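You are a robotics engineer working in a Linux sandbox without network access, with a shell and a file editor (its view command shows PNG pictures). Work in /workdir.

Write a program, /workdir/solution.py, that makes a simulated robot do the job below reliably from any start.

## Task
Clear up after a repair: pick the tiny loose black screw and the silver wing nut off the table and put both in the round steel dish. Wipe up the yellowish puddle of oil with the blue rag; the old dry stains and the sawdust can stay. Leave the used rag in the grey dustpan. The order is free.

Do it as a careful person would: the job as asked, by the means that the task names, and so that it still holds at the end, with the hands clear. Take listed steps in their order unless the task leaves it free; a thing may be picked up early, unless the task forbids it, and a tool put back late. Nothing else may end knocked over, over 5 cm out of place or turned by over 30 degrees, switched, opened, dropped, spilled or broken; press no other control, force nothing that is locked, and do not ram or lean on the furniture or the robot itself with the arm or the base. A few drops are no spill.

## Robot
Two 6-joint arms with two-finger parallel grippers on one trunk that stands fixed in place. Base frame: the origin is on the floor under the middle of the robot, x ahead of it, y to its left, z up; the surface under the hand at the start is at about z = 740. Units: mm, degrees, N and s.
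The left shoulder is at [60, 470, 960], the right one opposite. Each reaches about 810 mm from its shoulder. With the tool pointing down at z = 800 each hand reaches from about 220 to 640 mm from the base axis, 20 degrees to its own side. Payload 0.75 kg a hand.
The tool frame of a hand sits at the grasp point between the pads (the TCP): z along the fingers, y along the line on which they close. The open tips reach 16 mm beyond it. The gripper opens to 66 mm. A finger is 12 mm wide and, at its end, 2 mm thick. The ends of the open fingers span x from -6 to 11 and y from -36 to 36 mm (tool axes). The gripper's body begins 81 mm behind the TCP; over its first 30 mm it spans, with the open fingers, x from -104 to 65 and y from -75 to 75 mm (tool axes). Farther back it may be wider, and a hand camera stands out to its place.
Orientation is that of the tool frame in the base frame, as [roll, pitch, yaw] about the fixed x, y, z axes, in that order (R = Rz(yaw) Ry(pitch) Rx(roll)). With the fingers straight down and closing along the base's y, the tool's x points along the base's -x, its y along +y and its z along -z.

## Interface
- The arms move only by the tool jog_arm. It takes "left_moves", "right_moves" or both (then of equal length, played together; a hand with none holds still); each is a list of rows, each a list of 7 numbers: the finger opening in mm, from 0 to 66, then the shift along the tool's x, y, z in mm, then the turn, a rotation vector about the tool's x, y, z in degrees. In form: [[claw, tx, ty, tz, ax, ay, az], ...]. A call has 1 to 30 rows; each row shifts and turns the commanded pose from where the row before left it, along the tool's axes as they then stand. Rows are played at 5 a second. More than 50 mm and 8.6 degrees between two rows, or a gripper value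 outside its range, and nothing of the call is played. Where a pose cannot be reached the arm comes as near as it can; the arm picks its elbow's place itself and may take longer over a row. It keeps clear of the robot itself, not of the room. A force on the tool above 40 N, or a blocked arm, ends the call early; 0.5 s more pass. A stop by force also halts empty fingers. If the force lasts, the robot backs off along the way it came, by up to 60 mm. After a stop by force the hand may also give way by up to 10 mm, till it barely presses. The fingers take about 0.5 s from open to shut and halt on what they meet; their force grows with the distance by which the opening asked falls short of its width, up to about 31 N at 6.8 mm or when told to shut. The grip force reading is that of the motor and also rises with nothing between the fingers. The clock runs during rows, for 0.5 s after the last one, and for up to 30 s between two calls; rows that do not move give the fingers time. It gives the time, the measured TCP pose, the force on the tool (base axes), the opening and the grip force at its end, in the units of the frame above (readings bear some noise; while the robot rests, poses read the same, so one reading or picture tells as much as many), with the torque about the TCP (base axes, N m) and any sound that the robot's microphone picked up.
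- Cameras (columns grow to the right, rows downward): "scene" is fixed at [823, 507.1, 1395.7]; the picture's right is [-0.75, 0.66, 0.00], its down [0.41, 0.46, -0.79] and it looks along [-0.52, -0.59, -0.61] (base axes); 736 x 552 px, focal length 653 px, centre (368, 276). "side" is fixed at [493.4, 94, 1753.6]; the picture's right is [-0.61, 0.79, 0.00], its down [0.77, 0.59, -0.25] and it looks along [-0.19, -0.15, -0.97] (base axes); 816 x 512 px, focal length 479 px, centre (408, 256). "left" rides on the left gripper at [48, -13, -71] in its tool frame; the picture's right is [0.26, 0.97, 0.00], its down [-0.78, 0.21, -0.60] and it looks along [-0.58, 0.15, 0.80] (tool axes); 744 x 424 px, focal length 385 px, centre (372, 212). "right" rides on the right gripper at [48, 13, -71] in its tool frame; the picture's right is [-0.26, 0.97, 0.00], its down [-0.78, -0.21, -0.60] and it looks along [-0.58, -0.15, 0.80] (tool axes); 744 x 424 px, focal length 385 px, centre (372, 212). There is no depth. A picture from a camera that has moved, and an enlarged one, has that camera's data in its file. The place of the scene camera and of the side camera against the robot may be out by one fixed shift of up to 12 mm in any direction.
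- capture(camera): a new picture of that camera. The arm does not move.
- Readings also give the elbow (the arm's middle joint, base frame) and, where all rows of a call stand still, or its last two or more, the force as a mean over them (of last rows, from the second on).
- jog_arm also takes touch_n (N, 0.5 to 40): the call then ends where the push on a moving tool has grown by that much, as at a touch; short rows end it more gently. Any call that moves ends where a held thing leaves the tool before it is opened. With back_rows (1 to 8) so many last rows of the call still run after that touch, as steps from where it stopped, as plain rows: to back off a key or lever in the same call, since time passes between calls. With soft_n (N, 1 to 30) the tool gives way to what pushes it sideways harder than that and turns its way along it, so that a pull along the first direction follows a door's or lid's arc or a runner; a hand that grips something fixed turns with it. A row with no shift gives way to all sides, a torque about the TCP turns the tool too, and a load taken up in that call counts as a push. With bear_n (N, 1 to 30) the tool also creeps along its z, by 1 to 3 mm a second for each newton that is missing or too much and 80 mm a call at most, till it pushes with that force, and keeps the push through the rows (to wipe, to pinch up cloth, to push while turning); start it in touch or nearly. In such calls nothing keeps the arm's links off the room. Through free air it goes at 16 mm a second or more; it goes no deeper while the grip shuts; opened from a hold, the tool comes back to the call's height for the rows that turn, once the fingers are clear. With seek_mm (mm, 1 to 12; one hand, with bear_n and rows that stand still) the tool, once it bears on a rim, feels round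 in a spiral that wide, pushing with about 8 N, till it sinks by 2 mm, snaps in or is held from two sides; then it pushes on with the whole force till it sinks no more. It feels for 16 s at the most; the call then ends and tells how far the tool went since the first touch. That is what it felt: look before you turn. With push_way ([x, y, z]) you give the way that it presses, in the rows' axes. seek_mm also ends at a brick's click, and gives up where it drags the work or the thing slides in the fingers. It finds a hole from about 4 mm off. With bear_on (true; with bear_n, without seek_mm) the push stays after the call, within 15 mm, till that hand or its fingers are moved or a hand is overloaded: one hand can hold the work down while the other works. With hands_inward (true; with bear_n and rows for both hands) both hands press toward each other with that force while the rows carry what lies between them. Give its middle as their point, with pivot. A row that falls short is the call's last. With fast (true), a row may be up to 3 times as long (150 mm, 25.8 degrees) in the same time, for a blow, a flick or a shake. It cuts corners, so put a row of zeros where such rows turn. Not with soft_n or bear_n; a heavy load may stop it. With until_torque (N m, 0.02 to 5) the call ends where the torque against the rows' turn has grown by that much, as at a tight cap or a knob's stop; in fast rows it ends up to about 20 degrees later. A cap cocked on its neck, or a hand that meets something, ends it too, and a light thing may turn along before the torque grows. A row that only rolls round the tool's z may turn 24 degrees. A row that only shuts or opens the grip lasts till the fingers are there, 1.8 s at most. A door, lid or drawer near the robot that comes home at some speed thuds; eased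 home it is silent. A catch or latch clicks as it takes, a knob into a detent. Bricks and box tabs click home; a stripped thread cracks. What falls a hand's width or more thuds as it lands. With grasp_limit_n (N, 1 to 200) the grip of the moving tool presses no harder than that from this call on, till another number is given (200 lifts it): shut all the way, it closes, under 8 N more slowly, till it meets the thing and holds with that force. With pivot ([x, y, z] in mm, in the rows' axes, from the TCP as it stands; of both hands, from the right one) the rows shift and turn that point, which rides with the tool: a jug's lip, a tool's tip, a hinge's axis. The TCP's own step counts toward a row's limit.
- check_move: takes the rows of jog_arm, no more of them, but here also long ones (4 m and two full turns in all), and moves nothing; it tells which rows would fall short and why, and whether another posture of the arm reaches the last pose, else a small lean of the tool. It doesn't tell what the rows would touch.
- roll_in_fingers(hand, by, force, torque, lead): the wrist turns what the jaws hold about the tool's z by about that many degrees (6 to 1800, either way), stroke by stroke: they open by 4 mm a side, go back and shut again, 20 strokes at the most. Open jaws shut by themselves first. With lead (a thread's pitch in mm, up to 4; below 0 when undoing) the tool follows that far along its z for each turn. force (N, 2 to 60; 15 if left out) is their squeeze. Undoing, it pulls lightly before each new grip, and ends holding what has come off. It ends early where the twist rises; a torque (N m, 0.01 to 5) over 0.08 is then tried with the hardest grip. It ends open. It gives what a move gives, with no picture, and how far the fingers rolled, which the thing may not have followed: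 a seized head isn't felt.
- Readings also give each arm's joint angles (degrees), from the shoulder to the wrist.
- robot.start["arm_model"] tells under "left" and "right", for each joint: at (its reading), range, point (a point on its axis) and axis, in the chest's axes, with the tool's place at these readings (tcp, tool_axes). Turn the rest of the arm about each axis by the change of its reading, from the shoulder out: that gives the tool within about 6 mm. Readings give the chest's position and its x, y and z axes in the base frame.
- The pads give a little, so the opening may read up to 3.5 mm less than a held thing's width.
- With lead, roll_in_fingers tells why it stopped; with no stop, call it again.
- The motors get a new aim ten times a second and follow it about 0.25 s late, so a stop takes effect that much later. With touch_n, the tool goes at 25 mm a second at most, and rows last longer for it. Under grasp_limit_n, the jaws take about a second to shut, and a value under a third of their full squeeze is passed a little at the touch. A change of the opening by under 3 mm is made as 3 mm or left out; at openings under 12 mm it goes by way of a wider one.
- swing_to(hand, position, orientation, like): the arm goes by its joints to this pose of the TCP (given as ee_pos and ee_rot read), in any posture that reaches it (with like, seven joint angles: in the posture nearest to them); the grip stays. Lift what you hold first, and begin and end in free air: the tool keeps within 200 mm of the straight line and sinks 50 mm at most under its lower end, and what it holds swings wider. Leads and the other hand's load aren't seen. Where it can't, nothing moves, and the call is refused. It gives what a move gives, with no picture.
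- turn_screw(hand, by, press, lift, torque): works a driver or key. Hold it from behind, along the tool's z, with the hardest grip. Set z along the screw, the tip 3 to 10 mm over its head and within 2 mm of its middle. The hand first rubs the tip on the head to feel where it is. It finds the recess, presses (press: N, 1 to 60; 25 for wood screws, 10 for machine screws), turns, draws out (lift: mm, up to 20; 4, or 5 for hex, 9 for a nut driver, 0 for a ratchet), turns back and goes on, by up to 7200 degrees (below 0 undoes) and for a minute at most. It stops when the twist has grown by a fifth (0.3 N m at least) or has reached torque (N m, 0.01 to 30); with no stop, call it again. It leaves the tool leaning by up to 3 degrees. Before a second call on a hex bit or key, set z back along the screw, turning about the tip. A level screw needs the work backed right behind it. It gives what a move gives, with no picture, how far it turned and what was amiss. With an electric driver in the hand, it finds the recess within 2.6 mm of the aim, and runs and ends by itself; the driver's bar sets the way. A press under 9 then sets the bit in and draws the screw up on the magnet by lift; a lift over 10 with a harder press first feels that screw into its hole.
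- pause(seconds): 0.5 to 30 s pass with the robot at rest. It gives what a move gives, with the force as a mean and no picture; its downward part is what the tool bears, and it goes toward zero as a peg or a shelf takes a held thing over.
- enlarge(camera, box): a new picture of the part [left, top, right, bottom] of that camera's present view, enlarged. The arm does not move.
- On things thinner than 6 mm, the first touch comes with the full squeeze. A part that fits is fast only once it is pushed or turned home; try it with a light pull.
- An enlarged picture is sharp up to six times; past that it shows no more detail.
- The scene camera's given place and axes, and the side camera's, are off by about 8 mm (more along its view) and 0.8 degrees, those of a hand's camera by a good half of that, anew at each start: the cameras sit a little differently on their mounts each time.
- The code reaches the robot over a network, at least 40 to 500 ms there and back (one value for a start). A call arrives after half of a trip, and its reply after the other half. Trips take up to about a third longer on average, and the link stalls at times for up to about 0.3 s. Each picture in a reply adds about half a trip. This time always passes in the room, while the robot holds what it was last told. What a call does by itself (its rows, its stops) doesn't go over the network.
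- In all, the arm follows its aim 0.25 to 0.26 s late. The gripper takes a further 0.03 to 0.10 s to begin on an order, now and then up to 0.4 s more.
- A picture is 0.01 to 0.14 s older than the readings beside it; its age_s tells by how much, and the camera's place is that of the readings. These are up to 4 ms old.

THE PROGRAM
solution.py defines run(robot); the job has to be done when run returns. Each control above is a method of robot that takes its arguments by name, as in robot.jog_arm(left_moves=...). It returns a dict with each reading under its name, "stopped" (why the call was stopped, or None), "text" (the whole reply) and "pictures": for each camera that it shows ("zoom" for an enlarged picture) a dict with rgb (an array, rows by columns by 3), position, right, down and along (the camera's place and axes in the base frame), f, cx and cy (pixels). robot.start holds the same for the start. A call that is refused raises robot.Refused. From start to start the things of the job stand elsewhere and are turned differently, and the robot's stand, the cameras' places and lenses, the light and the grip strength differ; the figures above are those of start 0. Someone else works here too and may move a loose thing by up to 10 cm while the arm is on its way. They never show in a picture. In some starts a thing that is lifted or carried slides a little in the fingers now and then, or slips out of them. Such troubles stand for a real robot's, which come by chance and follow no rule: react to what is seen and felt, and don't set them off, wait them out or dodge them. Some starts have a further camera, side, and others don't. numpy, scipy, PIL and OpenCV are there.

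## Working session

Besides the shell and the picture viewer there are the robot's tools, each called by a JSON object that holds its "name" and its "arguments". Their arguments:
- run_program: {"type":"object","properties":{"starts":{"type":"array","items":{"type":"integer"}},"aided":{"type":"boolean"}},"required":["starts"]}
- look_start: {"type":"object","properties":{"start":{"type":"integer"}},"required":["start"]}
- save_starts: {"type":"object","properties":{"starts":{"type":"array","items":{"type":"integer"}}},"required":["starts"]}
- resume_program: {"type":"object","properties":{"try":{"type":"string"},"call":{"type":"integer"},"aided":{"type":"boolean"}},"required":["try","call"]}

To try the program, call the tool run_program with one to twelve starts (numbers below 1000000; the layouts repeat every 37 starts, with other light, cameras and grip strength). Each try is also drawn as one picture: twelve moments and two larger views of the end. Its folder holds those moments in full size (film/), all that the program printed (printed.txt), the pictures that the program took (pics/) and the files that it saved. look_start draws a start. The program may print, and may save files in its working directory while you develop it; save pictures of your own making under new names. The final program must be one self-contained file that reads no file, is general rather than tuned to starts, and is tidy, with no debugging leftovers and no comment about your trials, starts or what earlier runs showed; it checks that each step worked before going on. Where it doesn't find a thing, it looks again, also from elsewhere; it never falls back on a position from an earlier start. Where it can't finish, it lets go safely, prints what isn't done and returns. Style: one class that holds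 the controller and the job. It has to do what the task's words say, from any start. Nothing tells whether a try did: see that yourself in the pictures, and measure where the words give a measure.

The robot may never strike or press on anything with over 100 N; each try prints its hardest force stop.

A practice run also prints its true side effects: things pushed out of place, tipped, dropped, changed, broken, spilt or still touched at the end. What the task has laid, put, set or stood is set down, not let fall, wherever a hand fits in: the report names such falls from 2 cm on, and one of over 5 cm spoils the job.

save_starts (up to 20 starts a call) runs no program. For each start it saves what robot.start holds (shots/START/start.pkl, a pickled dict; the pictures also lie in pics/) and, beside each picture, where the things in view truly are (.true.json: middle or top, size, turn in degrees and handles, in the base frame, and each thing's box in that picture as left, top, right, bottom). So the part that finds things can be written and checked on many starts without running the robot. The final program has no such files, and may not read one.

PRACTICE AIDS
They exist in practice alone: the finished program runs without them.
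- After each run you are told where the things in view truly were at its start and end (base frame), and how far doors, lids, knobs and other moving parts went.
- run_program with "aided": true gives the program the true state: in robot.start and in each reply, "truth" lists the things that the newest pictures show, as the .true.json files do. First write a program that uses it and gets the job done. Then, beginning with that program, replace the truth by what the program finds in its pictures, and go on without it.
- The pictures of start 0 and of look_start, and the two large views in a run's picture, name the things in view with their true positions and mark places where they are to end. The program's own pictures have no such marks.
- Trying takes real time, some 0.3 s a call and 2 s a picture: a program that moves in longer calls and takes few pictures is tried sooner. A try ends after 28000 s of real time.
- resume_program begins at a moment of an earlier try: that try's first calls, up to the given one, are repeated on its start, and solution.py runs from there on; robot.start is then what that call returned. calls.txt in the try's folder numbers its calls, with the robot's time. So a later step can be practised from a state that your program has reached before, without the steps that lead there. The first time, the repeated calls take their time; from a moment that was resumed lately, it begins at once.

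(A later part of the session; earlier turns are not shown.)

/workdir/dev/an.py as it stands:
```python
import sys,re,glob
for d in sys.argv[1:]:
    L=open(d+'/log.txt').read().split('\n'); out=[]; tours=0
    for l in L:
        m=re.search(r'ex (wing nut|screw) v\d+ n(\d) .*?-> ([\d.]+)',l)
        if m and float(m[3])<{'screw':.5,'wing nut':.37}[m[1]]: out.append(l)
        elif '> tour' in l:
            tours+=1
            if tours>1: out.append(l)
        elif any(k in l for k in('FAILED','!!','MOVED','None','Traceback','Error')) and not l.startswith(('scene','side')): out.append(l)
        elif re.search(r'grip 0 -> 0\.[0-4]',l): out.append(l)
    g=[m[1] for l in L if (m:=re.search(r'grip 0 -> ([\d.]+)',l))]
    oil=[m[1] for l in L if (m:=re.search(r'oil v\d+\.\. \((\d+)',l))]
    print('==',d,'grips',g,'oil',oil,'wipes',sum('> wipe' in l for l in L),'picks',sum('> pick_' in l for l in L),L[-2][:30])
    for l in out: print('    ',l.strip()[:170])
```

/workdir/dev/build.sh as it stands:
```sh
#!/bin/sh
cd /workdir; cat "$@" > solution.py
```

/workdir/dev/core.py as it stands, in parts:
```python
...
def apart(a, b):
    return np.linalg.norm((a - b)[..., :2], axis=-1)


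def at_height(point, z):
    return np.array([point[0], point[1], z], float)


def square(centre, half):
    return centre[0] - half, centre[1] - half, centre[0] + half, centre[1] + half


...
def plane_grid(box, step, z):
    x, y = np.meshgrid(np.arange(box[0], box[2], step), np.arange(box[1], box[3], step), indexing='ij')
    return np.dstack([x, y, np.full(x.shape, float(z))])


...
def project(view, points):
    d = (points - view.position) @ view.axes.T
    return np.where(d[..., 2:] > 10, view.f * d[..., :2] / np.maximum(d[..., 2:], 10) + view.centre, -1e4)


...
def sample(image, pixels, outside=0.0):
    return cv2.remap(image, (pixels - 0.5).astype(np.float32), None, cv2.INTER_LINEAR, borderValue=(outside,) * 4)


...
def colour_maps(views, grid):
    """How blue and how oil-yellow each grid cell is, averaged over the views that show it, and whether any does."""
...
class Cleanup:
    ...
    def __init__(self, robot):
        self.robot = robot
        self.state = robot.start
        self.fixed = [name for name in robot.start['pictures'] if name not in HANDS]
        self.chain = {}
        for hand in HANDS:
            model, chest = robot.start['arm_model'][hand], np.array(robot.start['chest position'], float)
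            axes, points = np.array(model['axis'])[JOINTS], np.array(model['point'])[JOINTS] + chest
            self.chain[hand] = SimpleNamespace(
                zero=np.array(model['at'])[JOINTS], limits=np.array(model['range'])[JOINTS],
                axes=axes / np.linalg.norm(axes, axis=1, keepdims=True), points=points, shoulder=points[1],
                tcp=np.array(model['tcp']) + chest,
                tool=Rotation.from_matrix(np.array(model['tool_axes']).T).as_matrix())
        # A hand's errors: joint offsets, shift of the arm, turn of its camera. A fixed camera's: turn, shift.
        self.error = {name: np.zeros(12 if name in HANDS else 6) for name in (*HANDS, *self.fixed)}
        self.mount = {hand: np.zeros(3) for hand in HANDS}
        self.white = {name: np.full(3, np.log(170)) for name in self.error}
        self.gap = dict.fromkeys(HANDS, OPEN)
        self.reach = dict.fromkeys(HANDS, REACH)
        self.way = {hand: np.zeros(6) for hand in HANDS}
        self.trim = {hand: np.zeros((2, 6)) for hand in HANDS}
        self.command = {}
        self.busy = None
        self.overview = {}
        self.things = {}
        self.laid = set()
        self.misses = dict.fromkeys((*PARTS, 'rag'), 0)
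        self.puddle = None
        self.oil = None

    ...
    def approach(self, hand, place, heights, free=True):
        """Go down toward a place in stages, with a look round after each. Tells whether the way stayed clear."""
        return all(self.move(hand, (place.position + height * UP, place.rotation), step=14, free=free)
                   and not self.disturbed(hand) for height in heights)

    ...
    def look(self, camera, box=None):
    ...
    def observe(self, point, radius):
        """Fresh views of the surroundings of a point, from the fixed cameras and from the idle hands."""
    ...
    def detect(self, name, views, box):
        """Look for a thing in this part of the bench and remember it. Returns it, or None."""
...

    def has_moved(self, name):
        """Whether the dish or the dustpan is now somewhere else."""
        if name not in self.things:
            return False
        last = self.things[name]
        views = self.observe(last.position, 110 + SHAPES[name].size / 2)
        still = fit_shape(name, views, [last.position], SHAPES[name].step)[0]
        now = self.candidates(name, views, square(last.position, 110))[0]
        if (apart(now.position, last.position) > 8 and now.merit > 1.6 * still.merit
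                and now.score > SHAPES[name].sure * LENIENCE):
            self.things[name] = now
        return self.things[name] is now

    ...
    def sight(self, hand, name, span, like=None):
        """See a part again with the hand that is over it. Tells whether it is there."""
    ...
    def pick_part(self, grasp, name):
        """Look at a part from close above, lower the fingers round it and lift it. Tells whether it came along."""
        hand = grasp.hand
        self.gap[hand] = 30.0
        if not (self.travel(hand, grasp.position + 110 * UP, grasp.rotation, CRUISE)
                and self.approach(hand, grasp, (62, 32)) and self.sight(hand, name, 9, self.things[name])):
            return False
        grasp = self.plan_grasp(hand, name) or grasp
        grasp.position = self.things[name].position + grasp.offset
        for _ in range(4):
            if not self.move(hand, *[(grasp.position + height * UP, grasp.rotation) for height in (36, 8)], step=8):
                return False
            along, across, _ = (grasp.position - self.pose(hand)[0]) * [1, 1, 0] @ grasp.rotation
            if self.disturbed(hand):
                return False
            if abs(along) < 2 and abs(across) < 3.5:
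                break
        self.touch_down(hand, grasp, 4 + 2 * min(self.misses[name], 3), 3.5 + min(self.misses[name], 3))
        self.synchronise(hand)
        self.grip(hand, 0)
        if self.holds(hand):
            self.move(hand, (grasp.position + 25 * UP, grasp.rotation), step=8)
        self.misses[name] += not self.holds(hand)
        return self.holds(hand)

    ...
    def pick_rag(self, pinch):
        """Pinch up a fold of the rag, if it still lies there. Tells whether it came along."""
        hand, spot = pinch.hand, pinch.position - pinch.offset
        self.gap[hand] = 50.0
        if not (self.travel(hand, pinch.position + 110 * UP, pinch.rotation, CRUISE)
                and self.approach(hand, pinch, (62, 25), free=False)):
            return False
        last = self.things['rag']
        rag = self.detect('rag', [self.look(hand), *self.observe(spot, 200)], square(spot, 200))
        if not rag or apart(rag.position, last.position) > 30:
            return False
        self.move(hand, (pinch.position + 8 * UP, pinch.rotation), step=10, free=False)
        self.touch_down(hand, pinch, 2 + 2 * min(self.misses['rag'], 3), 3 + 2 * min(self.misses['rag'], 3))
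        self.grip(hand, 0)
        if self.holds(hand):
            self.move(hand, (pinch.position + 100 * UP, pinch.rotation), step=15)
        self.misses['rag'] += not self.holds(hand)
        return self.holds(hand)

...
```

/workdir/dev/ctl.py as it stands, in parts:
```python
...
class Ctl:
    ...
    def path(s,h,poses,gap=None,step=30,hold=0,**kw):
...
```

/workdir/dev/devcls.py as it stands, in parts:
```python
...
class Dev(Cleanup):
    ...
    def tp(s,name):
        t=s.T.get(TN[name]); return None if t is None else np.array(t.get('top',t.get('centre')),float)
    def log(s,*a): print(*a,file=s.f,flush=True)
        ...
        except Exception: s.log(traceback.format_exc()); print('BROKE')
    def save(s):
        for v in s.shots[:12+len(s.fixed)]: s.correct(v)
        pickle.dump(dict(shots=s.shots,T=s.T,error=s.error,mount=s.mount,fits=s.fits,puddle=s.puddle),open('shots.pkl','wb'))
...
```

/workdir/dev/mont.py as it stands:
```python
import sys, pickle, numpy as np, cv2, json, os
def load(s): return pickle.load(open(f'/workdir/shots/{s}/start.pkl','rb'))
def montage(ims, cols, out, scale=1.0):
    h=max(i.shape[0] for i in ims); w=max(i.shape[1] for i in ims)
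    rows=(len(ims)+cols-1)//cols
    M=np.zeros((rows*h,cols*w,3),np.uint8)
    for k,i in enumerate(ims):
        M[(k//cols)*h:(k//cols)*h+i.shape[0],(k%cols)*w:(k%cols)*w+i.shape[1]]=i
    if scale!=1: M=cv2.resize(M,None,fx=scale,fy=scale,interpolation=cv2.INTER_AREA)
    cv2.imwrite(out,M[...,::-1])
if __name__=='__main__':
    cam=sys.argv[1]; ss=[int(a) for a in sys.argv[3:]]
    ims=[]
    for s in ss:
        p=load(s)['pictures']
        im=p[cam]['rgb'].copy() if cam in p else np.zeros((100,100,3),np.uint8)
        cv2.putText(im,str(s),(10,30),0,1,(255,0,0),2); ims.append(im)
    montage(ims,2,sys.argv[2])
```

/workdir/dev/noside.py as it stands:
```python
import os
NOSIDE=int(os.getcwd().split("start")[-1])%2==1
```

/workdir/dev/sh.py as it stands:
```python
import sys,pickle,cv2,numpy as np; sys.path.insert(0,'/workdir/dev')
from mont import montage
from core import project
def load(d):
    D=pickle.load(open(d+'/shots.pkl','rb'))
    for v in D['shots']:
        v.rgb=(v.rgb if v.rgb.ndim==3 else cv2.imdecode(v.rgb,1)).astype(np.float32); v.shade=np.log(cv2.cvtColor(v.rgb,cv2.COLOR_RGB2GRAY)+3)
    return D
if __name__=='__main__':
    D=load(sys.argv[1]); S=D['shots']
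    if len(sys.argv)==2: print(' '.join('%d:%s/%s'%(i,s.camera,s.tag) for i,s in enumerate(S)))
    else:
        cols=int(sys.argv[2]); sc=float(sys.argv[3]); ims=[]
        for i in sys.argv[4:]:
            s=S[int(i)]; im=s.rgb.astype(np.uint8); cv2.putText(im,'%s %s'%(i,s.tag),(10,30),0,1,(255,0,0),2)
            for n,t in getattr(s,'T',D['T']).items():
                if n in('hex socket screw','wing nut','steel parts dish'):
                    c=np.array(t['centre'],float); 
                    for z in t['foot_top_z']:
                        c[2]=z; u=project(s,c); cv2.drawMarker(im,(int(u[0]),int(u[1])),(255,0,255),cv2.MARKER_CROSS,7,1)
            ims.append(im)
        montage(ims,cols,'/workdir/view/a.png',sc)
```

```bash
cd /workdir; python dev/an.py runs/018_start* | cut -c1-200 | awk '/^==/{n=0} n++<9'; cut -c1-190 runs/018_start163986/log.txt | sed -n '/pick_rag/,$p' | head -60;  head -6 runs/018_start163986/log.txt
```

```text
== runs/018_start144049 grips ['11.8', '5.5', '2.5'] oil ['947', '0', '0'] wipes 1 picks 3 cpu 52 mem 409
     ex screw v49 n1 [492.  29. 754.] -> 0.24 r2 yaw 265 d [-1. -8.] err [-1. -0.]
== runs/018_start163986 grips ['11.6', '5.9'] oil ['948', '1165', '1167', '1167', '1167', '1165', '1167', '1168', '1167', '1168', '1164', '1166', '1165', '1169', '1170', '1167', '1169', '1166', '1169'
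     ex wing nut v47 n1 [498.  36. 754.] -> 0.36 r0 yaw 81 d [2. 5.] err [1. 3.]
== runs/018_start310363 grips ['11.6', '6.4', '0.0', '2.3'] oil ['917', '1118', '0', '0'] wipes 1 picks 4 cpu 57 mem 454
     ex screw v49 n1 [524.   2. 754.] -> 0.11 r1 yaw 0 d [-6. -2.] err [1. 6.]
     219.4 left grip 0 -> 0.0/24.8 [587.4 233.6 757.8]
== runs/018_start601778 grips ['11.7', '5.8', '2.9'] oil ['947', '0', '0'] wipes 1 picks 3 cpu 65 mem 451
     ex screw v71 n1 [518.  66. 754.] -> 0.45 r2 yaw 250 d [-3. -7.] err [ 2. -1.]
== runs/018_start661 grips ['11.6', '5.6', '2.2'] oil ['957', '0', '0'] wipes 1 picks 3 cpu 50 mem 398
     ex screw v39 n1 [578.  -1. 754.] -> 0.09 r2 yaw 265 d [-3. -1.] err [7. 8.]
== runs/018_start691200 grips ['11.5', '7.2', '2.2'] oil ['951', '0', '0'] wipes 1 picks 4 cpu 66 mem 441
     ex screw v52 n1 [ 246. -251.  740.] -> 0.01 r0 yaw 0 d [-1.  3.] err [-86.  29.]
     ex screw v57 n4 [ 246. -251.  740.] -> 0.03 r2 yaw 260 d [11. -5.] err [-74.  20.]
     ex screw v82 n1 [521. -72. 754.] -> 0.47 r2 yaw 0 d [2. 1.] err [ 2. -4.]
== runs/018_start77595 grips ['11.6', '5.4', '2.4'] oil ['995', '0', '0'] wipes 1 picks 3 cpu 52 mem 427
     ex screw v45 n1 [ 569. -108.  754.] -> 0.32 r1 yaw 0 d [-14.   5.] err [-3. -3.]
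== runs/018_start927114 grips ['11.8', '6.0', '2.4'] oil ['934', '0', '0'] wipes 1 picks 3 cpu 60 mem 437
     ex screw v56 n1 [513. -56. 754.] -> 0.32 r2 yaw 315 d [  4. -12.] err [ 7. -2.]
174.2 > pick_rag []
181.5 left -> [586. 234. 820.] err [-0.3  1.6 -3.4] lean 5 F [1.3, -0.6, 4.8] gap 50.2 
185.3 left -> [586. 234. 783.] err [-1.4  0.6 -1.6] lean 6 F [6.4, -1.5, 5.1] gap 50.2 
   rag v76.. (array([600., 204., 750.]), 12861, 0.0) [596. 237. 751.]
190.6 > set_down ['left', 'rag']
190.6 > park ['left']
192.4 left -> [584. 235. 824.] err [-0.4 -0.   0.8] lean 6 F [-1.4, 2.6, -8.2] gap 50.2 
201.9 > find ['rag']
   rag v84.. (array([589., 235., 750.]), 24867, 0.0) [596. 237. 751.]
   oil v88.. (1165, array([323.,  -1., 740.]))
210.0 > pick_rag []
217.5 left -> [586. 236. 820.] err [ 0.2  0.9 -0.5] lean 6 F [4.9, -2.4, 5.7] gap 50.2 
222.6 left -> [586. 236. 783.] err [-1.2 -1.   0.3] lean 6 F [5.4, -2.3, 5.2] gap 50.2 
   rag v104.. (array([603., 208., 750.]), 11799, 0.0) [596. 237. 751.]
227.9 > set_down ['left', 'rag']
227.9 > park ['left']
229.7 left -> [584. 235. 826.] err [ 0.6 -2.1  2.4] lean 6 F [-2.1, 1.2, -7.7] gap 50.2 
239.2 > find ['rag']
   rag v112.. (array([589., 234., 750.]), 24867, 0.0) [596. 237. 751.]
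   oil v116.. (1167, array([323.,  -1., 740.]))
247.4 > pick_rag []
255.1 left -> [588. 234. 820.] err [-0.1  0.2 -0.3] lean 6 F [5.7, -2.7, 6.2] gap 50.2 
260.1 left -> [588. 234. 783.] err [ 0.1  0.6 -1.7] lean 6 F [5.0, -1.6, 4.2] gap 50.2 
   rag v132.. (array([602., 206., 750.]), 11412, 0.0) [596. 237. 751.]
265.3 > set_down ['left', 'rag']
265.3 > park ['left']
267.1 left -> [588. 235. 825.] err [ 0.4 -1.   3.2] lean 6 F [-2.2, -0.2, -8.2] gap 50.2 
276.8 > find ['rag']
   rag v140.. (array([589., 235., 750.]), 24903, 0.0) [596. 237. 751.]
   oil v144.. (1167, array([323.,  -1., 740.]))
285.0 > pick_rag []
293.0 left -> [588. 235. 820.] err [-0.9 -0.5 -0. ] lean 6 F [5.1, -1.9, 5.2] gap 50.2 
298.0 left -> [588. 235. 783.] err [-0.6 -0.4 -0.4] lean 6 F [4.5, -2.9, 4.8] gap 50.2 
   rag v160.. (array([602., 207., 750.]), 11619, 0.0) [596. 237. 751.]
303.3 > set_down ['left', 'rag']
303.3 > park ['left']
305.1 left -> [587. 236. 825.] err [1.2 0.1 2.4] lean 6 F [-4.0, 0.7, -8.1] gap 50.2 
314.7 > find ['rag']
   rag v168.. (array([589., 234., 750.]), 24903, 0.0) [596. 237. 751.]
   oil v172.. (1167, array([323.,  -1., 740.]))
322.9 > pick_rag []
330.8 left -> [588. 236. 820.] err [-0.6  1.6  1.5] lean 6 F [5.2, -2.4, 4.6] gap 50.2 
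335.8 left -> [588. 236. 783.] err [-1.2 -0.8  0.5] lean 6 F [6.7, -1.9, 5.3] gap 50.2 
   rag v188.. (array([603., 207., 750.]), 11619, 0.0) [596. 237. 751.]
341.1 > set_down ['left', 'rag']
341.1 > park ['left']
342.9 left -> [586. 235. 827.] err [-0.6 -1.  -2.2] lean 6 F [-2.8, 1.5, -8.1] gap 50.2 
352.4 > find ['rag']
   rag v196.. (array([588., 234., 750.]), 24840, 0.0) [596. 237. 751.]
   oil v200.. (1165, array([323.,  -1., 740.]))
360.3 > pick_rag []
367.8 left -> [589. 234. 820.] err [ 0.2 -0.2  0.6] lean 6 F [5.1, -2.9, 5.1] gap 50.2 
372.6 left -> [589. 234. 783.] err [-1.3 -1.5  0.9] lean 6 F [5.5, -2.6, 5.7] gap 50.2 
   rag v216.. (array([603., 206., 750.]), 11457, 0.0) [596. 237. 751.]
377.8 > set_down ['left', 'rag']
377.8 > park ['left']
379.6 left -> [587. 233. 827.] err [-0.5 -0.8  0. ] lean 6 F [-2.7, 1.9, -8.5] gap 50.2 
389.1 > find ['rag']
   rag v224.. (array([588., 235., 750.]), 24885, 0.0) [596. 237. 751.]
   oil v228.. (1167, array([323.,  -1., 740.]))
  0.8 > park ['left']
  4.8 > park ['right']
  8.6 > tour []
 20.4 > park ['left']
 36.2 > park ['right']
cal
```

```bash
cd /workdir; export OMP_NUM_THREADS=1; python - <<'E'
import sys,pickle; sys.path.insert(0,'dev')
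from sh import *
import core as C
D=pickle.load(open('runs/018_start163986/shots.pkl','rb')); D['shots']=D['shots'][:120]; pickle.dump(D,open('runs/018_start163986/shots.pkl','wb'))
D=load('runs/018_start163986'); S=D['shots']
g=C.plane_grid(C.square([586,234],200),1.3,750); top=[];bot=[]
for v in S[76:80]:
    top.append(C.sample(v.rgb,C.project(v,g)).astype(np.uint8)); bot.append(np.dstack([(C.colour_maps([v],g)[0]*255).astype(np.uint8)]*3))
cv2.imwrite('view/a.png',np.vstack([np.hstack(top),np.hstack(bot)])[...,::-1]); print([v.camera for v in S[76:80]],np.exp(S[76].white))
E
rm -rf runs/018_start163986/pics
```

```text
['left', 'scene', 'side', 'right'] [222.2499994  216.35151899 212.87505039]
```

View /workdir/view/a.png

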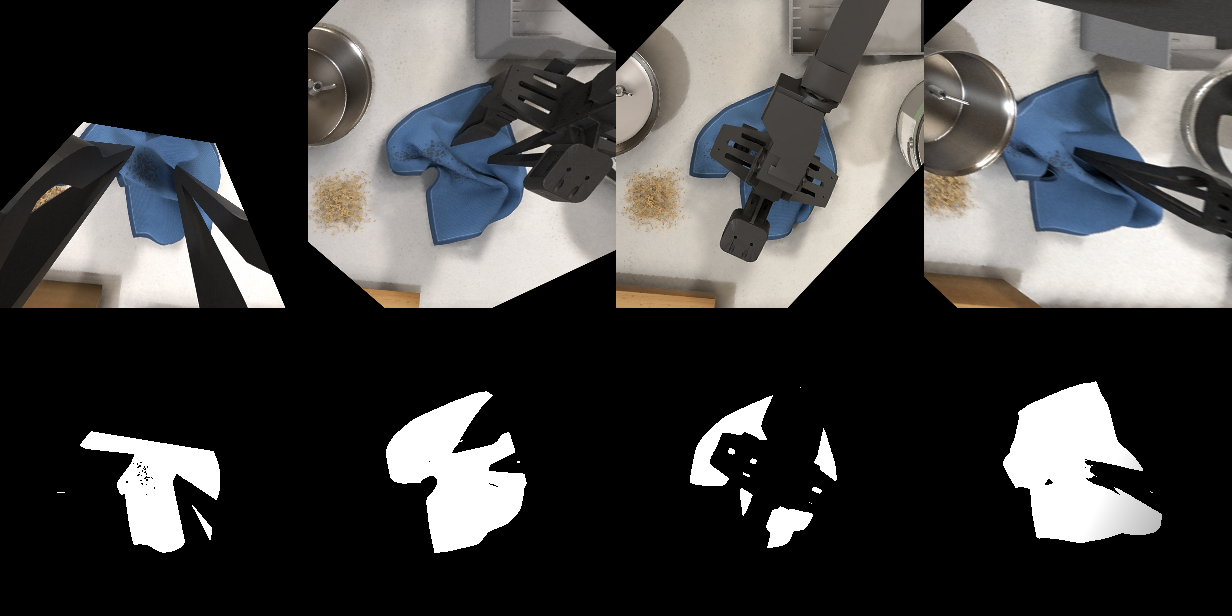

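```bash
cd /workdir; python - <<'E'
s=open('dev/core.py').read()
def rep(a,b,n=1):
    global s
    assert s.count(a)==n,(a,s.count(a)); s=s.replace(a,b)
rep('''        last = self.things['rag']
        rag = self.detect('rag', [self.look(hand), *self.observe(spot, 200)], square(spot, 200))
        if not rag or apart(rag.position, last.position) > 30:
            return False
''','''        bare = colour_maps([self.look(hand)], plane_grid(square(spot, 18), 2.0, spot[2] + 4))[2]
        if not self.still_there('rag', bare.mean() < 0.15):
            return False
''')
rep('''                and self.approach(hand, grasp, (62, 32)) and self.sight(hand, name, 9, self.things[name])):
''','''                and self.approach(hand, grasp, (62, 32))
                and self.still_there(name, self.sight(hand, name, 9, self.things[name]))):
''')
rep('''    def has_moved(self, name):''','''    def still_there(self, name, seen):
        """Whether to reach for a thing: the hand sees it, or it was doubted before and found at this place again."""
        place, doubted = self.things[name].position, self.doubted.pop(name, None)
        if seen or (doubted is not None and apart(place, doubted) < 10):
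            return True
        self.doubted[name] = place
        return False

    def has_moved(self, name):''')
rep("        self.laid = set()\n","        self.laid = set()\n        self.doubted = {}\n")
open('dev/core.py','w').write(s)
d=open('dev/devcls.py').read()
d=d.replace("    def save(s):","""    def still_there(s,name,seen):
        if not seen: s.log('   !! doubt',name,s.things[name].position.round(0),s.tp(name))
        return super().still_there(name,seen)
    def save(s):""")
open('dev/devcls.py','w').write(d)
E
export OMP_NUM_THREADS=1; python - <<'E'
import sys,pickle,glob,re; sys.path.insert(0,'dev')
from sh import *
import core as C
for d in sorted(glob.glob('runs/01[5678]*/shots.pkl')):
    D=pickle.load(open(d,'rb')); o=[]
    for v in D['shots']:
        if v.tag=='pick_rag' and v.camera in C.HANDS and v.f<420 and v.position[2]<900:
            v.rgb=(v.rgb if v.rgb.ndim==3 else cv2.imdecode(v.rgb,1)).astype(np.float32)
            p,R=v.read; e=D['error'][v.camera]; spot=C.at_height(p+e[6:9]+11*R[:,2],742)
            o.append(round(C.colour_maps([v],C.plane_grid(C.square(spot,18),2.0,746))[2].mean(),2))
    print(d[5:-10],o,end='; ')
E
dev/build.sh dev/core.py dev/devcls.py dev/noside.py; python -c "exec(open('dev/core.py').read())"; awk 'length>120{print FILENAME": "FNR": "length}' dev/core.py
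```

```text
015_start14 [np.float64(0.0)]; 015_start29 [np.float64(0.0)]; 015_start4 [np.float64(0.0)]; 015_start9 [np.float64(0.0)]; 016_start0 [np.float64(0.0), np.float64(0.0)]; 016_start1 [np.float64(0.0)]; 016_start17 [np.float64(0.0), np.float64(0.0), np.float64(0.0)]; 016_start20 [np.float64(0.0)]; 016_start22 [np.float64(0.0)]; 016_start25 [np.float64(0.0)]; 016_start30 [np.float64(0.0)]; 016_start33 [np.float64(0.0)]; 017_start106 [np.float64(0.0)]; 017_start217 [np.float64(0.0)]; 017_start328 [np.float64(0.0)]; 017_start439 [np.float64(0.0)]; 017_start550 [np.float64(0.0)]; 017_start661 [np.float64(0.0)]; 017_start772 [np.float64(0.0)]; 017_start883 [np.float64(0.0)]; 018_start144049 [np.float64(0.0)]; 018_start163986 [np.float64(0.0), np.float64(0.0)]; 018_start310363 [np.float64(0.0), np.float64(0.0)]; 018_start601778 [np.float64(0.0)]; 018_start661 [np.float64(0.0)]; 018_start691200 [np.float64(0.0)]; 018_start77595 [np.float64(0.0)]; 018_start927114 [np.float64(0.0)]; 
```

{"name": "run_program", "arguments": {"starts": [69682,112159,104020,438872,206106,893420,813094,374720], "aided": true}}

```text
start 69682: the program ran to its end; ended at 316 s after 290 calls; force stops 0; side effects: none; picture: runs/019_start69682/film.png
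truly, at the start (base frame, mm): hex socket screw middle [270.0, -232.0, 748.0], turned 165.0 degrees; steel parts dish middle [495.0, 39.0, 761.0], turned -4.0 degrees; wing nut middle [576.0, -128.0, 750.0], turned -130.0 degrees; shop rag middle [597.0, 237.0, 751.0], its own corners [[625.0, 264.0, 741.0], [697.0, 204.0, 741.0], [606.0, 128.0, 765.0], [480.0, 280.0, 741.0]], 54% lying open; dustpan top [330.0, 340.0, 745.0], turned 90.0 degrees; dustpan middle [330.0, 302.0, 772.0], turned 90.0 degrees; lid middle [550.0, 470.0, 899.0], turned -90.0 degrees; paint tin middle [550.0, 470.0, 818.0], turned -90.0 degrees; nine-volt battery middle [650.0, -150.0, 764.0], turned -76.0 degrees; multimeter dial middle [636.0, -290.0, 779.0], turned to -60.0 degrees (shut -60.0, open 60.0); nine-volt battery middle [660.0, -100.0, 764.0], turned -111.0 degrees; multimeter middle [650.0, -290.0, 757.0], turned -90.0 degrees
truly, at the end (base frame, mm): hex socket screw middle [512.0, 22.0, 758.0], turned 145.0 degrees; steel parts dish middle [495.0, 39.0, 761.0], turned -4.0 degrees; wing nut middle [481.0, 54.0, 764.0], turned -129.0 degrees; shop rag middle [336.0, 338.0, 756.0], its own corners [[367.0, 363.0, 745.0], [384.0, 334.0, 745.0], [297.0, 332.0, 744.0], [270.0, 350.0, 746.0]], 19% lying open; dustpan top [330.0, 340.0, 745.0], turned 90.0 degrees; lid middle [550.0, 470.0, 899.0], turned -90.0 degrees; dustpan middle [330.0, 302.0, 772.0], turned 90.0 degrees; paint tin middle [550.0, 470.0, 818.0], turned -90.0 degrees
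truly, parts that move: multimeter dial turns from -60 (shut) to 60 (open) degrees: -60 at the start, -60 to -60 on the way, -60 at the end; degreaser bottle trigger turns from 0 (shut) to 20 (open) degrees: -0 at the start, -0 to -0 on the way, -0 at the end
Done.

start 112159: the program ran to its end; ended at 408 s after 335 calls; force stops 0; side effects: none; picture: runs/019_start112159/film.png
truly, at the start (base frame, mm): hex socket screw middle [360.0, -255.0, 748.0], turned -104.0 degrees; steel parts dish middle [493.0, -60.0, 761.0], turned -16.0 degrees; wing nut middle [369.0, -106.0, 750.0], turned 110.0 degrees; shop rag middle [597.0, 237.0, 751.0], its own corners [[625.0, 264.0, 741.0], [697.0, 204.0, 741.0], [606.0, 128.0, 765.0], [480.0, 280.0, 741.0]], 54% lying open; dustpan top [330.0, 340.0, 745.0], turned 90.0 degrees; dustpan middle [330.0, 302.0, 772.0], turned 90.0 degrees; lid middle [550.0, 470.0, 899.0], turned -90.0 degrees
truly, at the end (base frame, mm): hex socket screw middle [464.0, -55.0, 762.0], turned -155.0 degrees; steel parts dish middle [493.0, -60.0, 761.0], turned -16.0 degrees; wing nut middle [497.0, -92.0, 764.0], turned 81.0 degrees; shop rag middle [339.0, 328.0, 755.0], its own corners [[345.0, 383.0, 745.0], [392.0, 324.0, 745.0], [309.0, 319.0, 745.0], [278.0, 306.0, 745.0]], 22% lying open; dustpan top [330.0, 340.0, 745.0], turned 90.0 degrees; lid middle [550.0, 470.0, 899.0], turned -90.0 degrees; dustpan middle [330.0, 302.0, 772.0], turned 90.0 degrees; paint tin middle [550.0, 470.0, 818.0], turned -90.0 degrees
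truly, parts that move: multimeter dial turns from -60 (shut) to 60 (open) degrees: -60 at the start, -60 to -60 on the way, -60 at the end; degreaser bottle trigger turns from 0 (shut) to 20 (open) degrees: -0 at the start, -0 to -0 on the way, -0 at the end
Done.

start 104020: the program ran to its end; ended at 330 s after 302 calls; force stops 0; side effects: none; picture: runs/019_start104020/film.png
truly, at the start (base frame, mm): hex socket screw middle [279.0, -270.0, 748.0], turned -20.0 degrees; steel parts dish middle [534.0, -6.0, 761.0], turned 94.0 degrees; wing nut middle [472.0, -121.0, 750.0], turned -171.0 degrees; shop rag middle [647.0, 187.0, 751.0], its own corners [[675.0, 214.0, 741.0], [747.0, 154.0, 741.0], [656.0, 79.0, 765.0], [529.0, 230.0, 741.0]], 54% lying open; dustpan top [353.0, 243.0, 745.0], turned -84.0 degrees; dustpan middle [349.0, 281.0, 772.0], turned -84.0 degrees; nine-volt battery middle [700.0, -200.0, 764.0], turned -76.0 degrees; nine-volt battery middle [710.0, -150.0, 764.0], turned -111.0 degrees; multimeter dial middle [686.0, -340.0, 779.0], turned to -60.0 degrees (shut -60.0, open 60.0); multimeter middle [700.0, -340.0, 757.0], turned -90.0 degrees; lid middle [600.0, 420.0, 899.0], turned -90.0 degrees
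truly, at the end (base frame, mm): hex socket screw middle [549.0, -22.0, 758.0], turned -61.0 degrees; steel parts dish middle [534.0, -6.0, 761.0], turned 94.0 degrees; wing nut middle [526.0, 16.0, 764.0], turned -137.0 degrees; shop rag middle [353.0, 248.0, 756.0], its own corners [[323.0, 274.0, 744.0], [386.0, 234.0, 745.0], [327.0, 209.0, 745.0], [328.0, 306.0, 749.0]], 20% lying open; dustpan top [353.0, 243.0, 745.0], turned -84.0 degrees; lid middle [600.0, 420.0, 899.0], turned -90.0 degrees; dustpan middle [349.0, 281.0, 772.0], turned -84.0 degrees; paint tin middle [600.0, 420.0, 818.0], turned -90.0 degrees
truly, parts that move: multimeter dial turns from -60 (shut) to 60 (open) degrees: -60 at the start, -60 to -60 on the way, -60 at the end; degreaser bottle trigger turns from 0 (shut) to 20 (open) degrees: -0 at the start, -0 to -0 on the way, -0 at the end
Done.

start 438872: the program ran to its end; ended at 301 s after 281 calls; force stops 0; side effects: none; picture: runs/019_start438872/film.png
truly, at the start (base frame, mm): hex socket screw middle [251.0, -261.0, 748.0], turned -146.0 degrees; steel parts dish middle [544.0, -4.0, 761.0], turned 177.0 degrees; wing nut middle [474.0, -140.0, 750.0], turned -52.0 degrees; shop rag middle [597.0, 187.0, 751.0], its own corners [[625.0, 214.0, 741.0], [697.0, 154.0, 741.0], [606.0, 78.0, 765.0], [479.0, 230.0, 741.0]], 54% lying open; dustpan top [322.0, 329.0, 745.0], turned 85.0 degrees; dustpan middle [319.0, 291.0, 772.0], turned 85.0 degrees; lid middle [550.0, 420.0, 899.0], turned -90.0 degrees; paint tin middle [550.0, 420.0, 818.0], turned -90.0 degrees
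truly, at the end (base frame, mm): hex socket screw middle [529.0, 7.0, 758.0], turned -179.0 degrees; steel parts dish middle [544.0, -4.0, 761.0], turned 177.0 degrees; wing nut middle [565.0, -20.0, 764.0], turned -126.0 degrees; shop rag middle [335.0, 337.0, 757.0], its own corners [[312.0, 377.0, 745.0], [357.0, 329.0, 744.0], [316.0, 295.0, 746.0], [267.0, 333.0, 745.0]], 20% lying open; dustpan top [322.0, 329.0, 745.0], turned 85.0 degrees; lid middle [550.0, 420.0, 899.0], turned -90.0 degrees; dustpan middle [319.0, 291.0, 772.0], turned 85.0 degrees; paint tin middle [550.0, 420.0, 818.0], turned -90.0 degrees
truly, parts that move: multimeter dial turns from -60 (shut) to 60 (open) degrees: -60 at the start, -60 to -60 on the way, -60 at the end; degreaser bottle trigger turns from 0 (shut) to 20 (open) degrees: -0 at the start, -0 to -0 on the way, -0 at the end
Done.

start 206106: the program ran to its end; ended at 345 s after 307 calls; force stops 0; side effects: none; picture: runs/019_start206106/film.png
truly, at the start (base frame, mm): hex socket screw middle [325.0, -102.0, 748.0], turned 22.0 degrees; steel parts dish middle [569.0, 60.0, 761.0], turned 11.0 degrees; wing nut middle [446.0, -74.0, 750.0], turned -21.0 degrees; shop rag middle [647.0, 287.0, 751.0], its own corners [[675.0, 314.0, 741.0], [747.0, 254.0, 741.0], [656.0, 178.0, 765.0], [530.0, 330.0, 741.0]], 54% lying open; dustpan top [356.0, 421.0, 745.0], turned 75.0 degrees; dustpan middle [346.0, 384.0, 772.0], turned 75.0 degrees; lid middle [600.0, 520.0, 899.0], turned -90.0 degrees; paint tin middle [600.0, 520.0, 818.0], turned -90.0 degrees
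truly, at the end (base frame, mm): hex socket screw middle [556.0, 37.0, 762.0], turned 54.0 degrees; steel parts dish middle [569.0, 60.0, 761.0], turned 11.0 degrees; wing nut middle [603.0, 58.0, 764.0], turned 143.0 degrees; shop rag middle [356.0, 429.0, 756.0], its own corners [[351.0, 488.0, 745.0], [433.0, 413.0, 746.0], [326.0, 384.0, 744.0], [266.0, 420.0, 745.0]], 28% lying open; dustpan top [356.0, 421.0, 745.0], turned 75.0 degrees; dustpan middle [346.0, 384.0, 772.0], turned 75.0 degrees; lid middle [600.0, 520.0, 899.0], turned -90.0 degrees; paint tin middle [600.0, 520.0, 818.0], turned -90.0 degrees
truly, parts that move: multimeter dial turns from -60 (shut) to 60 (open) degrees: -60 at the start, -60 to -60 on the way, -60 at the end; degreaser bottle trigger turns from 0 (shut) to 20 (open) degrees: -0 at the start, -0 to -0 on the way, -0 at the end
Done.

start 893420: the program ran to its end; ended at 397 s after 319 calls; force stops 0; side effects: none; picture: runs/019_start893420/film.png
truly, at the start (base frame, mm): hex socket screw middle [264.0, -138.0, 748.0], turned 76.0 degrees; steel parts dish middle [628.0, 88.0, 761.0], turned 100.0 degrees; wing nut middle [468.0, -42.0, 750.0], turned 83.0 degrees; shop rag middle [647.0, 287.0, 751.0], its own corners [[675.0, 314.0, 741.0], [747.0, 254.0, 741.0], [656.0, 179.0, 765.0], [529.0, 330.0, 741.0]], 54% lying open; dustpan top [357.0, 407.0, 745.0], turned 74.0 degrees; dustpan middle [347.0, 370.0, 772.0], turned 74.0 degrees; lid middle [600.0, 520.0, 899.0], turned -90.0 degrees; paint tin middle [600.0, 520.0, 818.0], turned -90.0 degrees; nine-volt battery middle [700.0, -100.0, 764.0], turned -76.0 degrees; nine-volt battery middle [710.0, -50.0, 764.0], turned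 -111.0 degrees; multimeter dial middle [686.0, -240.0, 779.0], turned to -60.0 degrees (shut -60.0, open 60.0)
truly, at the end (base frame, mm): hex socket screw middle [605.0, 61.0, 758.0], turned 82.0 degrees; steel parts dish middle [628.0, 89.0, 761.0], turned 100.0 degrees; wing nut middle [645.0, 102.0, 764.0], turned 135.0 degrees; shop rag middle [361.0, 410.0, 758.0], its own corners [[349.0, 466.0, 745.0], [410.0, 392.0, 745.0], [376.0, 355.0, 746.0], [289.0, 418.0, 745.0]], 24% lying open; dustpan top [357.0, 407.0, 745.0], turned 74.0 degrees; dustpan middle [347.0, 370.0, 772.0], turned 74.0 degrees; lid middle [600.0, 520.0, 899.0], turned -90.0 degrees; paint tin middle [600.0, 520.0, 818.0], turned -90.0 degrees
truly, parts that move: multimeter dial turns from -60 (shut) to 60 (open) degrees: -60 at the start, -60 to -60 on the way, -60 at the end; degreaser bottle trigger turns from 0 (shut) to 20 (open) degrees: -0 at the start, -0 to -0 on the way, -0 at the end
Done.

start 813094: the program ran to its end; ended at 329 s after 350 calls; force stops 0; side effects: none; picture: runs/019_start813094/film.png
truly, at the start (base frame, mm): hex socket screw middle [423.0, -202.0, 748.0], turned -156.0 degrees; steel parts dish middle [470.0, -11.0, 761.0], turned -3.0 degrees; wing nut middle [280.0, -159.0, 750.0], turned -40.0 degrees; shop rag middle [597.0, 187.0, 751.0], its own corners [[625.0, 214.0, 741.0], [697.0, 154.0, 741.0], [606.0, 79.0, 765.0], [479.0, 230.0, 741.0]], 54% lying open; dustpan top [330.0, 290.0, 745.0], turned 90.0 degrees; dustpan middle [330.0, 252.0, 772.0], turned 90.0 degrees; lid middle [550.0, 420.0, 899.0], turned -90.0 degrees; nine-volt battery middle [650.0, -200.0, 764.0], turned -76.0 degrees;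 paint tin middle [550.0, 420.0, 818.0], turned -90.0 degrees; nine-volt battery middle [660.0, -150.0, 764.0], turned -111.0 degrees; multimeter dial middle [636.0, -340.0, 779.0], turned to -60.0 degrees (shut -60.0, open 60.0); multimeter middle [650.0, -340.0, 757.0], turned -90.0 degrees; old nail middle [759.0, -166.0, 774.0], turned -95.0 degrees
truly, at the end (base frame, mm): hex socket screw middle [438.0, -10.0, 762.0], turned 49.0 degrees; steel parts dish middle [470.0, -11.0, 761.0], turned -3.0 degrees; wing nut middle [475.0, -25.0, 764.0], turned 85.0 degrees; shop rag middle [342.0, 296.0, 757.0], its own corners [[324.0, 317.0, 745.0], [403.0, 328.0, 747.0], [318.0, 234.0, 745.0], [299.0, 360.0, 746.0]], 24% lying open; dustpan top [330.0, 290.0, 745.0], turned 90.0 degrees; lid middle [550.0, 420.0, 899.0], turned -90.0 degrees; paint tin middle [550.0, 420.0, 818.0], turned -90.0 degrees; dustpan middle [330.0, 252.0, 772.0], turned 90.0 degrees
truly, parts that move: multimeter dial turns from -60 (shut) to 60 (open) degrees: -60 at the start, -60 to -60 on the way, -60 at the end; degreaser bottle trigger turns from 0 (shut) to 20 (open) degrees: -0 at the start, -0 to -0 on the way, -0 at the end
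Done.

start 374720: the program ran to its end; ended at 392 s after 344 calls; force stops 0; side effects: none; picture: runs/019_start374720/film.png
truly, at the start (base frame, mm): hex socket screw middle [228.0, -292.0, 748.0], turned -178.0 degrees; steel parts dish middle [536.0, -94.0, 761.0], turned -91.0 degrees; wing nut middle [426.0, -43.0, 750.0], turned -145.0 degrees; shop rag middle [597.0, 187.0, 751.0], its own corners [[625.0, 214.0, 741.0], [697.0, 154.0, 741.0], [606.0, 78.0, 765.0], [479.0, 230.0, 741.0]], 54% lying open; dustpan top [330.0, 290.0, 745.0], turned 90.0 degrees; dustpan middle [330.0, 252.0, 772.0], turned 90.0 degrees; lid middle [550.0, 420.0, 899.0], turned -90.0 degrees; nine-volt battery middle [650.0, -200.0, 764.0], turned -76.0 degrees; nine-volt battery middle [660.0, -150.0, 764.0], turned -111.0 degrees; paint tin middle [550.0, 420.0, 818.0], turned -90.0 degrees
truly, at the end (base frame, mm): hex socket screw middle [497.0, -91.0, 758.0], turned -109.0 degrees; steel parts dish middle [536.0, -94.0, 761.0], turned -91.0 degrees; wing nut middle [534.0, -135.0, 764.0], turned -106.0 degrees; shop rag middle [329.0, 286.0, 755.0], its own corners [[306.0, 326.0, 745.0], [409.0, 300.0, 746.0], [291.0, 276.0, 744.0], [299.0, 263.0, 746.0]], 27% lying open; dustpan top [330.0, 290.0, 745.0], turned 90.0 degrees; lid middle [550.0, 420.0, 899.0], turned -90.0 degrees; paint tin middle [550.0, 420.0, 818.0], turned -90.0 degrees; dustpan middle [330.0, 252.0, 772.0], turned 90.0 degrees
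truly, parts that move: degreaser bottle trigger turns from 0 (shut) to 20 (open) degrees: -0 at the start, -0 to -0 on the way, -0 at the end; multimeter dial turns from -60 (shut) to 60 (open) degrees: -60 at the start, -60 to -60 on the way, -60 at the end
Done.
```

```bash
cd /workdir; python dev/an.py runs/019_start* | cut -c1-200 | awk '/^==/{n=0} n++<9'; grep -h "touch" runs/01[89]*/log.txt | awk '{print NF}' | sort -n | uniq -c | tr '\n' ';'; df -h /workdir | tail -1
```

```text
== runs/019_start104020 grips ['11.5', '5.6', '3.5'] oil ['957', '0', '0'] wipes 1 picks 3 cpu 50 mem 437
== runs/019_start112159 grips ['11.5', '5.9', '2.4'] oil ['930', '0', '0'] wipes 1 picks 3 cpu 48 mem 404
     ex screw v97 n3 [468. -59. 754.] -> 0.34 r0 yaw 0 d [-1.  4.] err [ 3. -0.]
     ex screw v103 n3 [471. -65. 754.] -> 0.36 r2 yaw 290 d [ 1. -1.] err [  8. -10.]
     ex screw v106 n3 [ 459. -130.  754.] -> 0.16 r2 yaw 180 d [1. 1.] err [ -4. -74.]
     ex screw v109 n3 [438. -90. 754.] -> 0.17 r2 yaw 75 d [-1.  1.] err [-27. -33.]
     ex screw v112 n3 [558. -87. 754.] -> 0.21 r2 yaw 225 d [7. 7.] err [101. -25.]
     306.8 > tour []
     ex screw v128 n3 [467. -55. 754.] -> 0.37 r2 yaw 290 d [ 3. -7.] err [ 6. -7.]
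     ex screw v131 n3 [ 656. -110.  740.] -> 0.24 r2 yaw 310 d [ 7. -4.] err [199. -59.]
== runs/019_start206106 grips ['11.8', '11.6', '7.7', '2.5'] oil ['944', '0', '0'] wipes 1 picks 4 cpu 52 mem 438
== runs/019_start374720 grips ['0.0', '11.6', '7.0', '2.4'] oil ['940', '0', '0'] wipes 1 picks 4 cpu 56 mem 456
     130.5 right grip 0 -> 0.0/25.9 [428.7 -41.  759.6]
     ex wing nut v51 n4 [429. -42. 740.] -> 0.15 r1 yaw 51 d [ 13. -21.] err [-44. -69.]
     ex screw v100 n1 [507. -92. 754.] -> 0.43 r2 yaw 185 d [-10.  -1.] err [-0. -2.]
== runs/019_start438872 grips ['11.8', '7.3', '2.2'] oil ['924', '0', '0'] wipes 1 picks 3 cpu 52 mem 438
     ex screw v59 n1 [532.  13. 754.] -> 0.46 r2 yaw 250 d [-1. -5.] err [2. 0.]
== runs/019_start69682 grips ['11.4', '5.7', '3.4'] oil ['921', '0', '0'] wipes 1 picks 3 cpu 52 mem 438
== runs/019_start813094 grips ['11.2', '7.7', '2.7'] oil ['903', '0', '0'] wipes 1 picks 4 cpu 54 mem 453
     ex wing nut v44 n1 [474. -38. 754.] -> 0.22 r1 yaw 123 d [ 1. 12.] err [-0. -1.]
     ex screw v59 n1 [ 424. -201.  740.] -> 0.01 r0 yaw 0 d [-7. -8.] err [-93.  -4.]
     !! doubt screw [ 424. -201.  740.] [ 510. -206.  748.]
     ex screw v64 n4 [ 424. -201.  740.] -> 0.01 r2 yaw 100 d [-11.  -5.] err [-96.  -0.]
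     ex screw v184 n4 [442. -11. 754.] -> 0.49 r1 yaw 0 d [-3.  2.] err [1. 1.]
== runs/019_start893420 grips ['11.6', '11.6', '5.7', '5.4', '2.7'] oil ['914', '0', '0'] wipes 1 picks 5 cpu 53 mem 410
      6 14;      8 15;     29 16;     42 17;     28 18;      4 19;/dev/vda        252G  7.6G   74G  10% /
```

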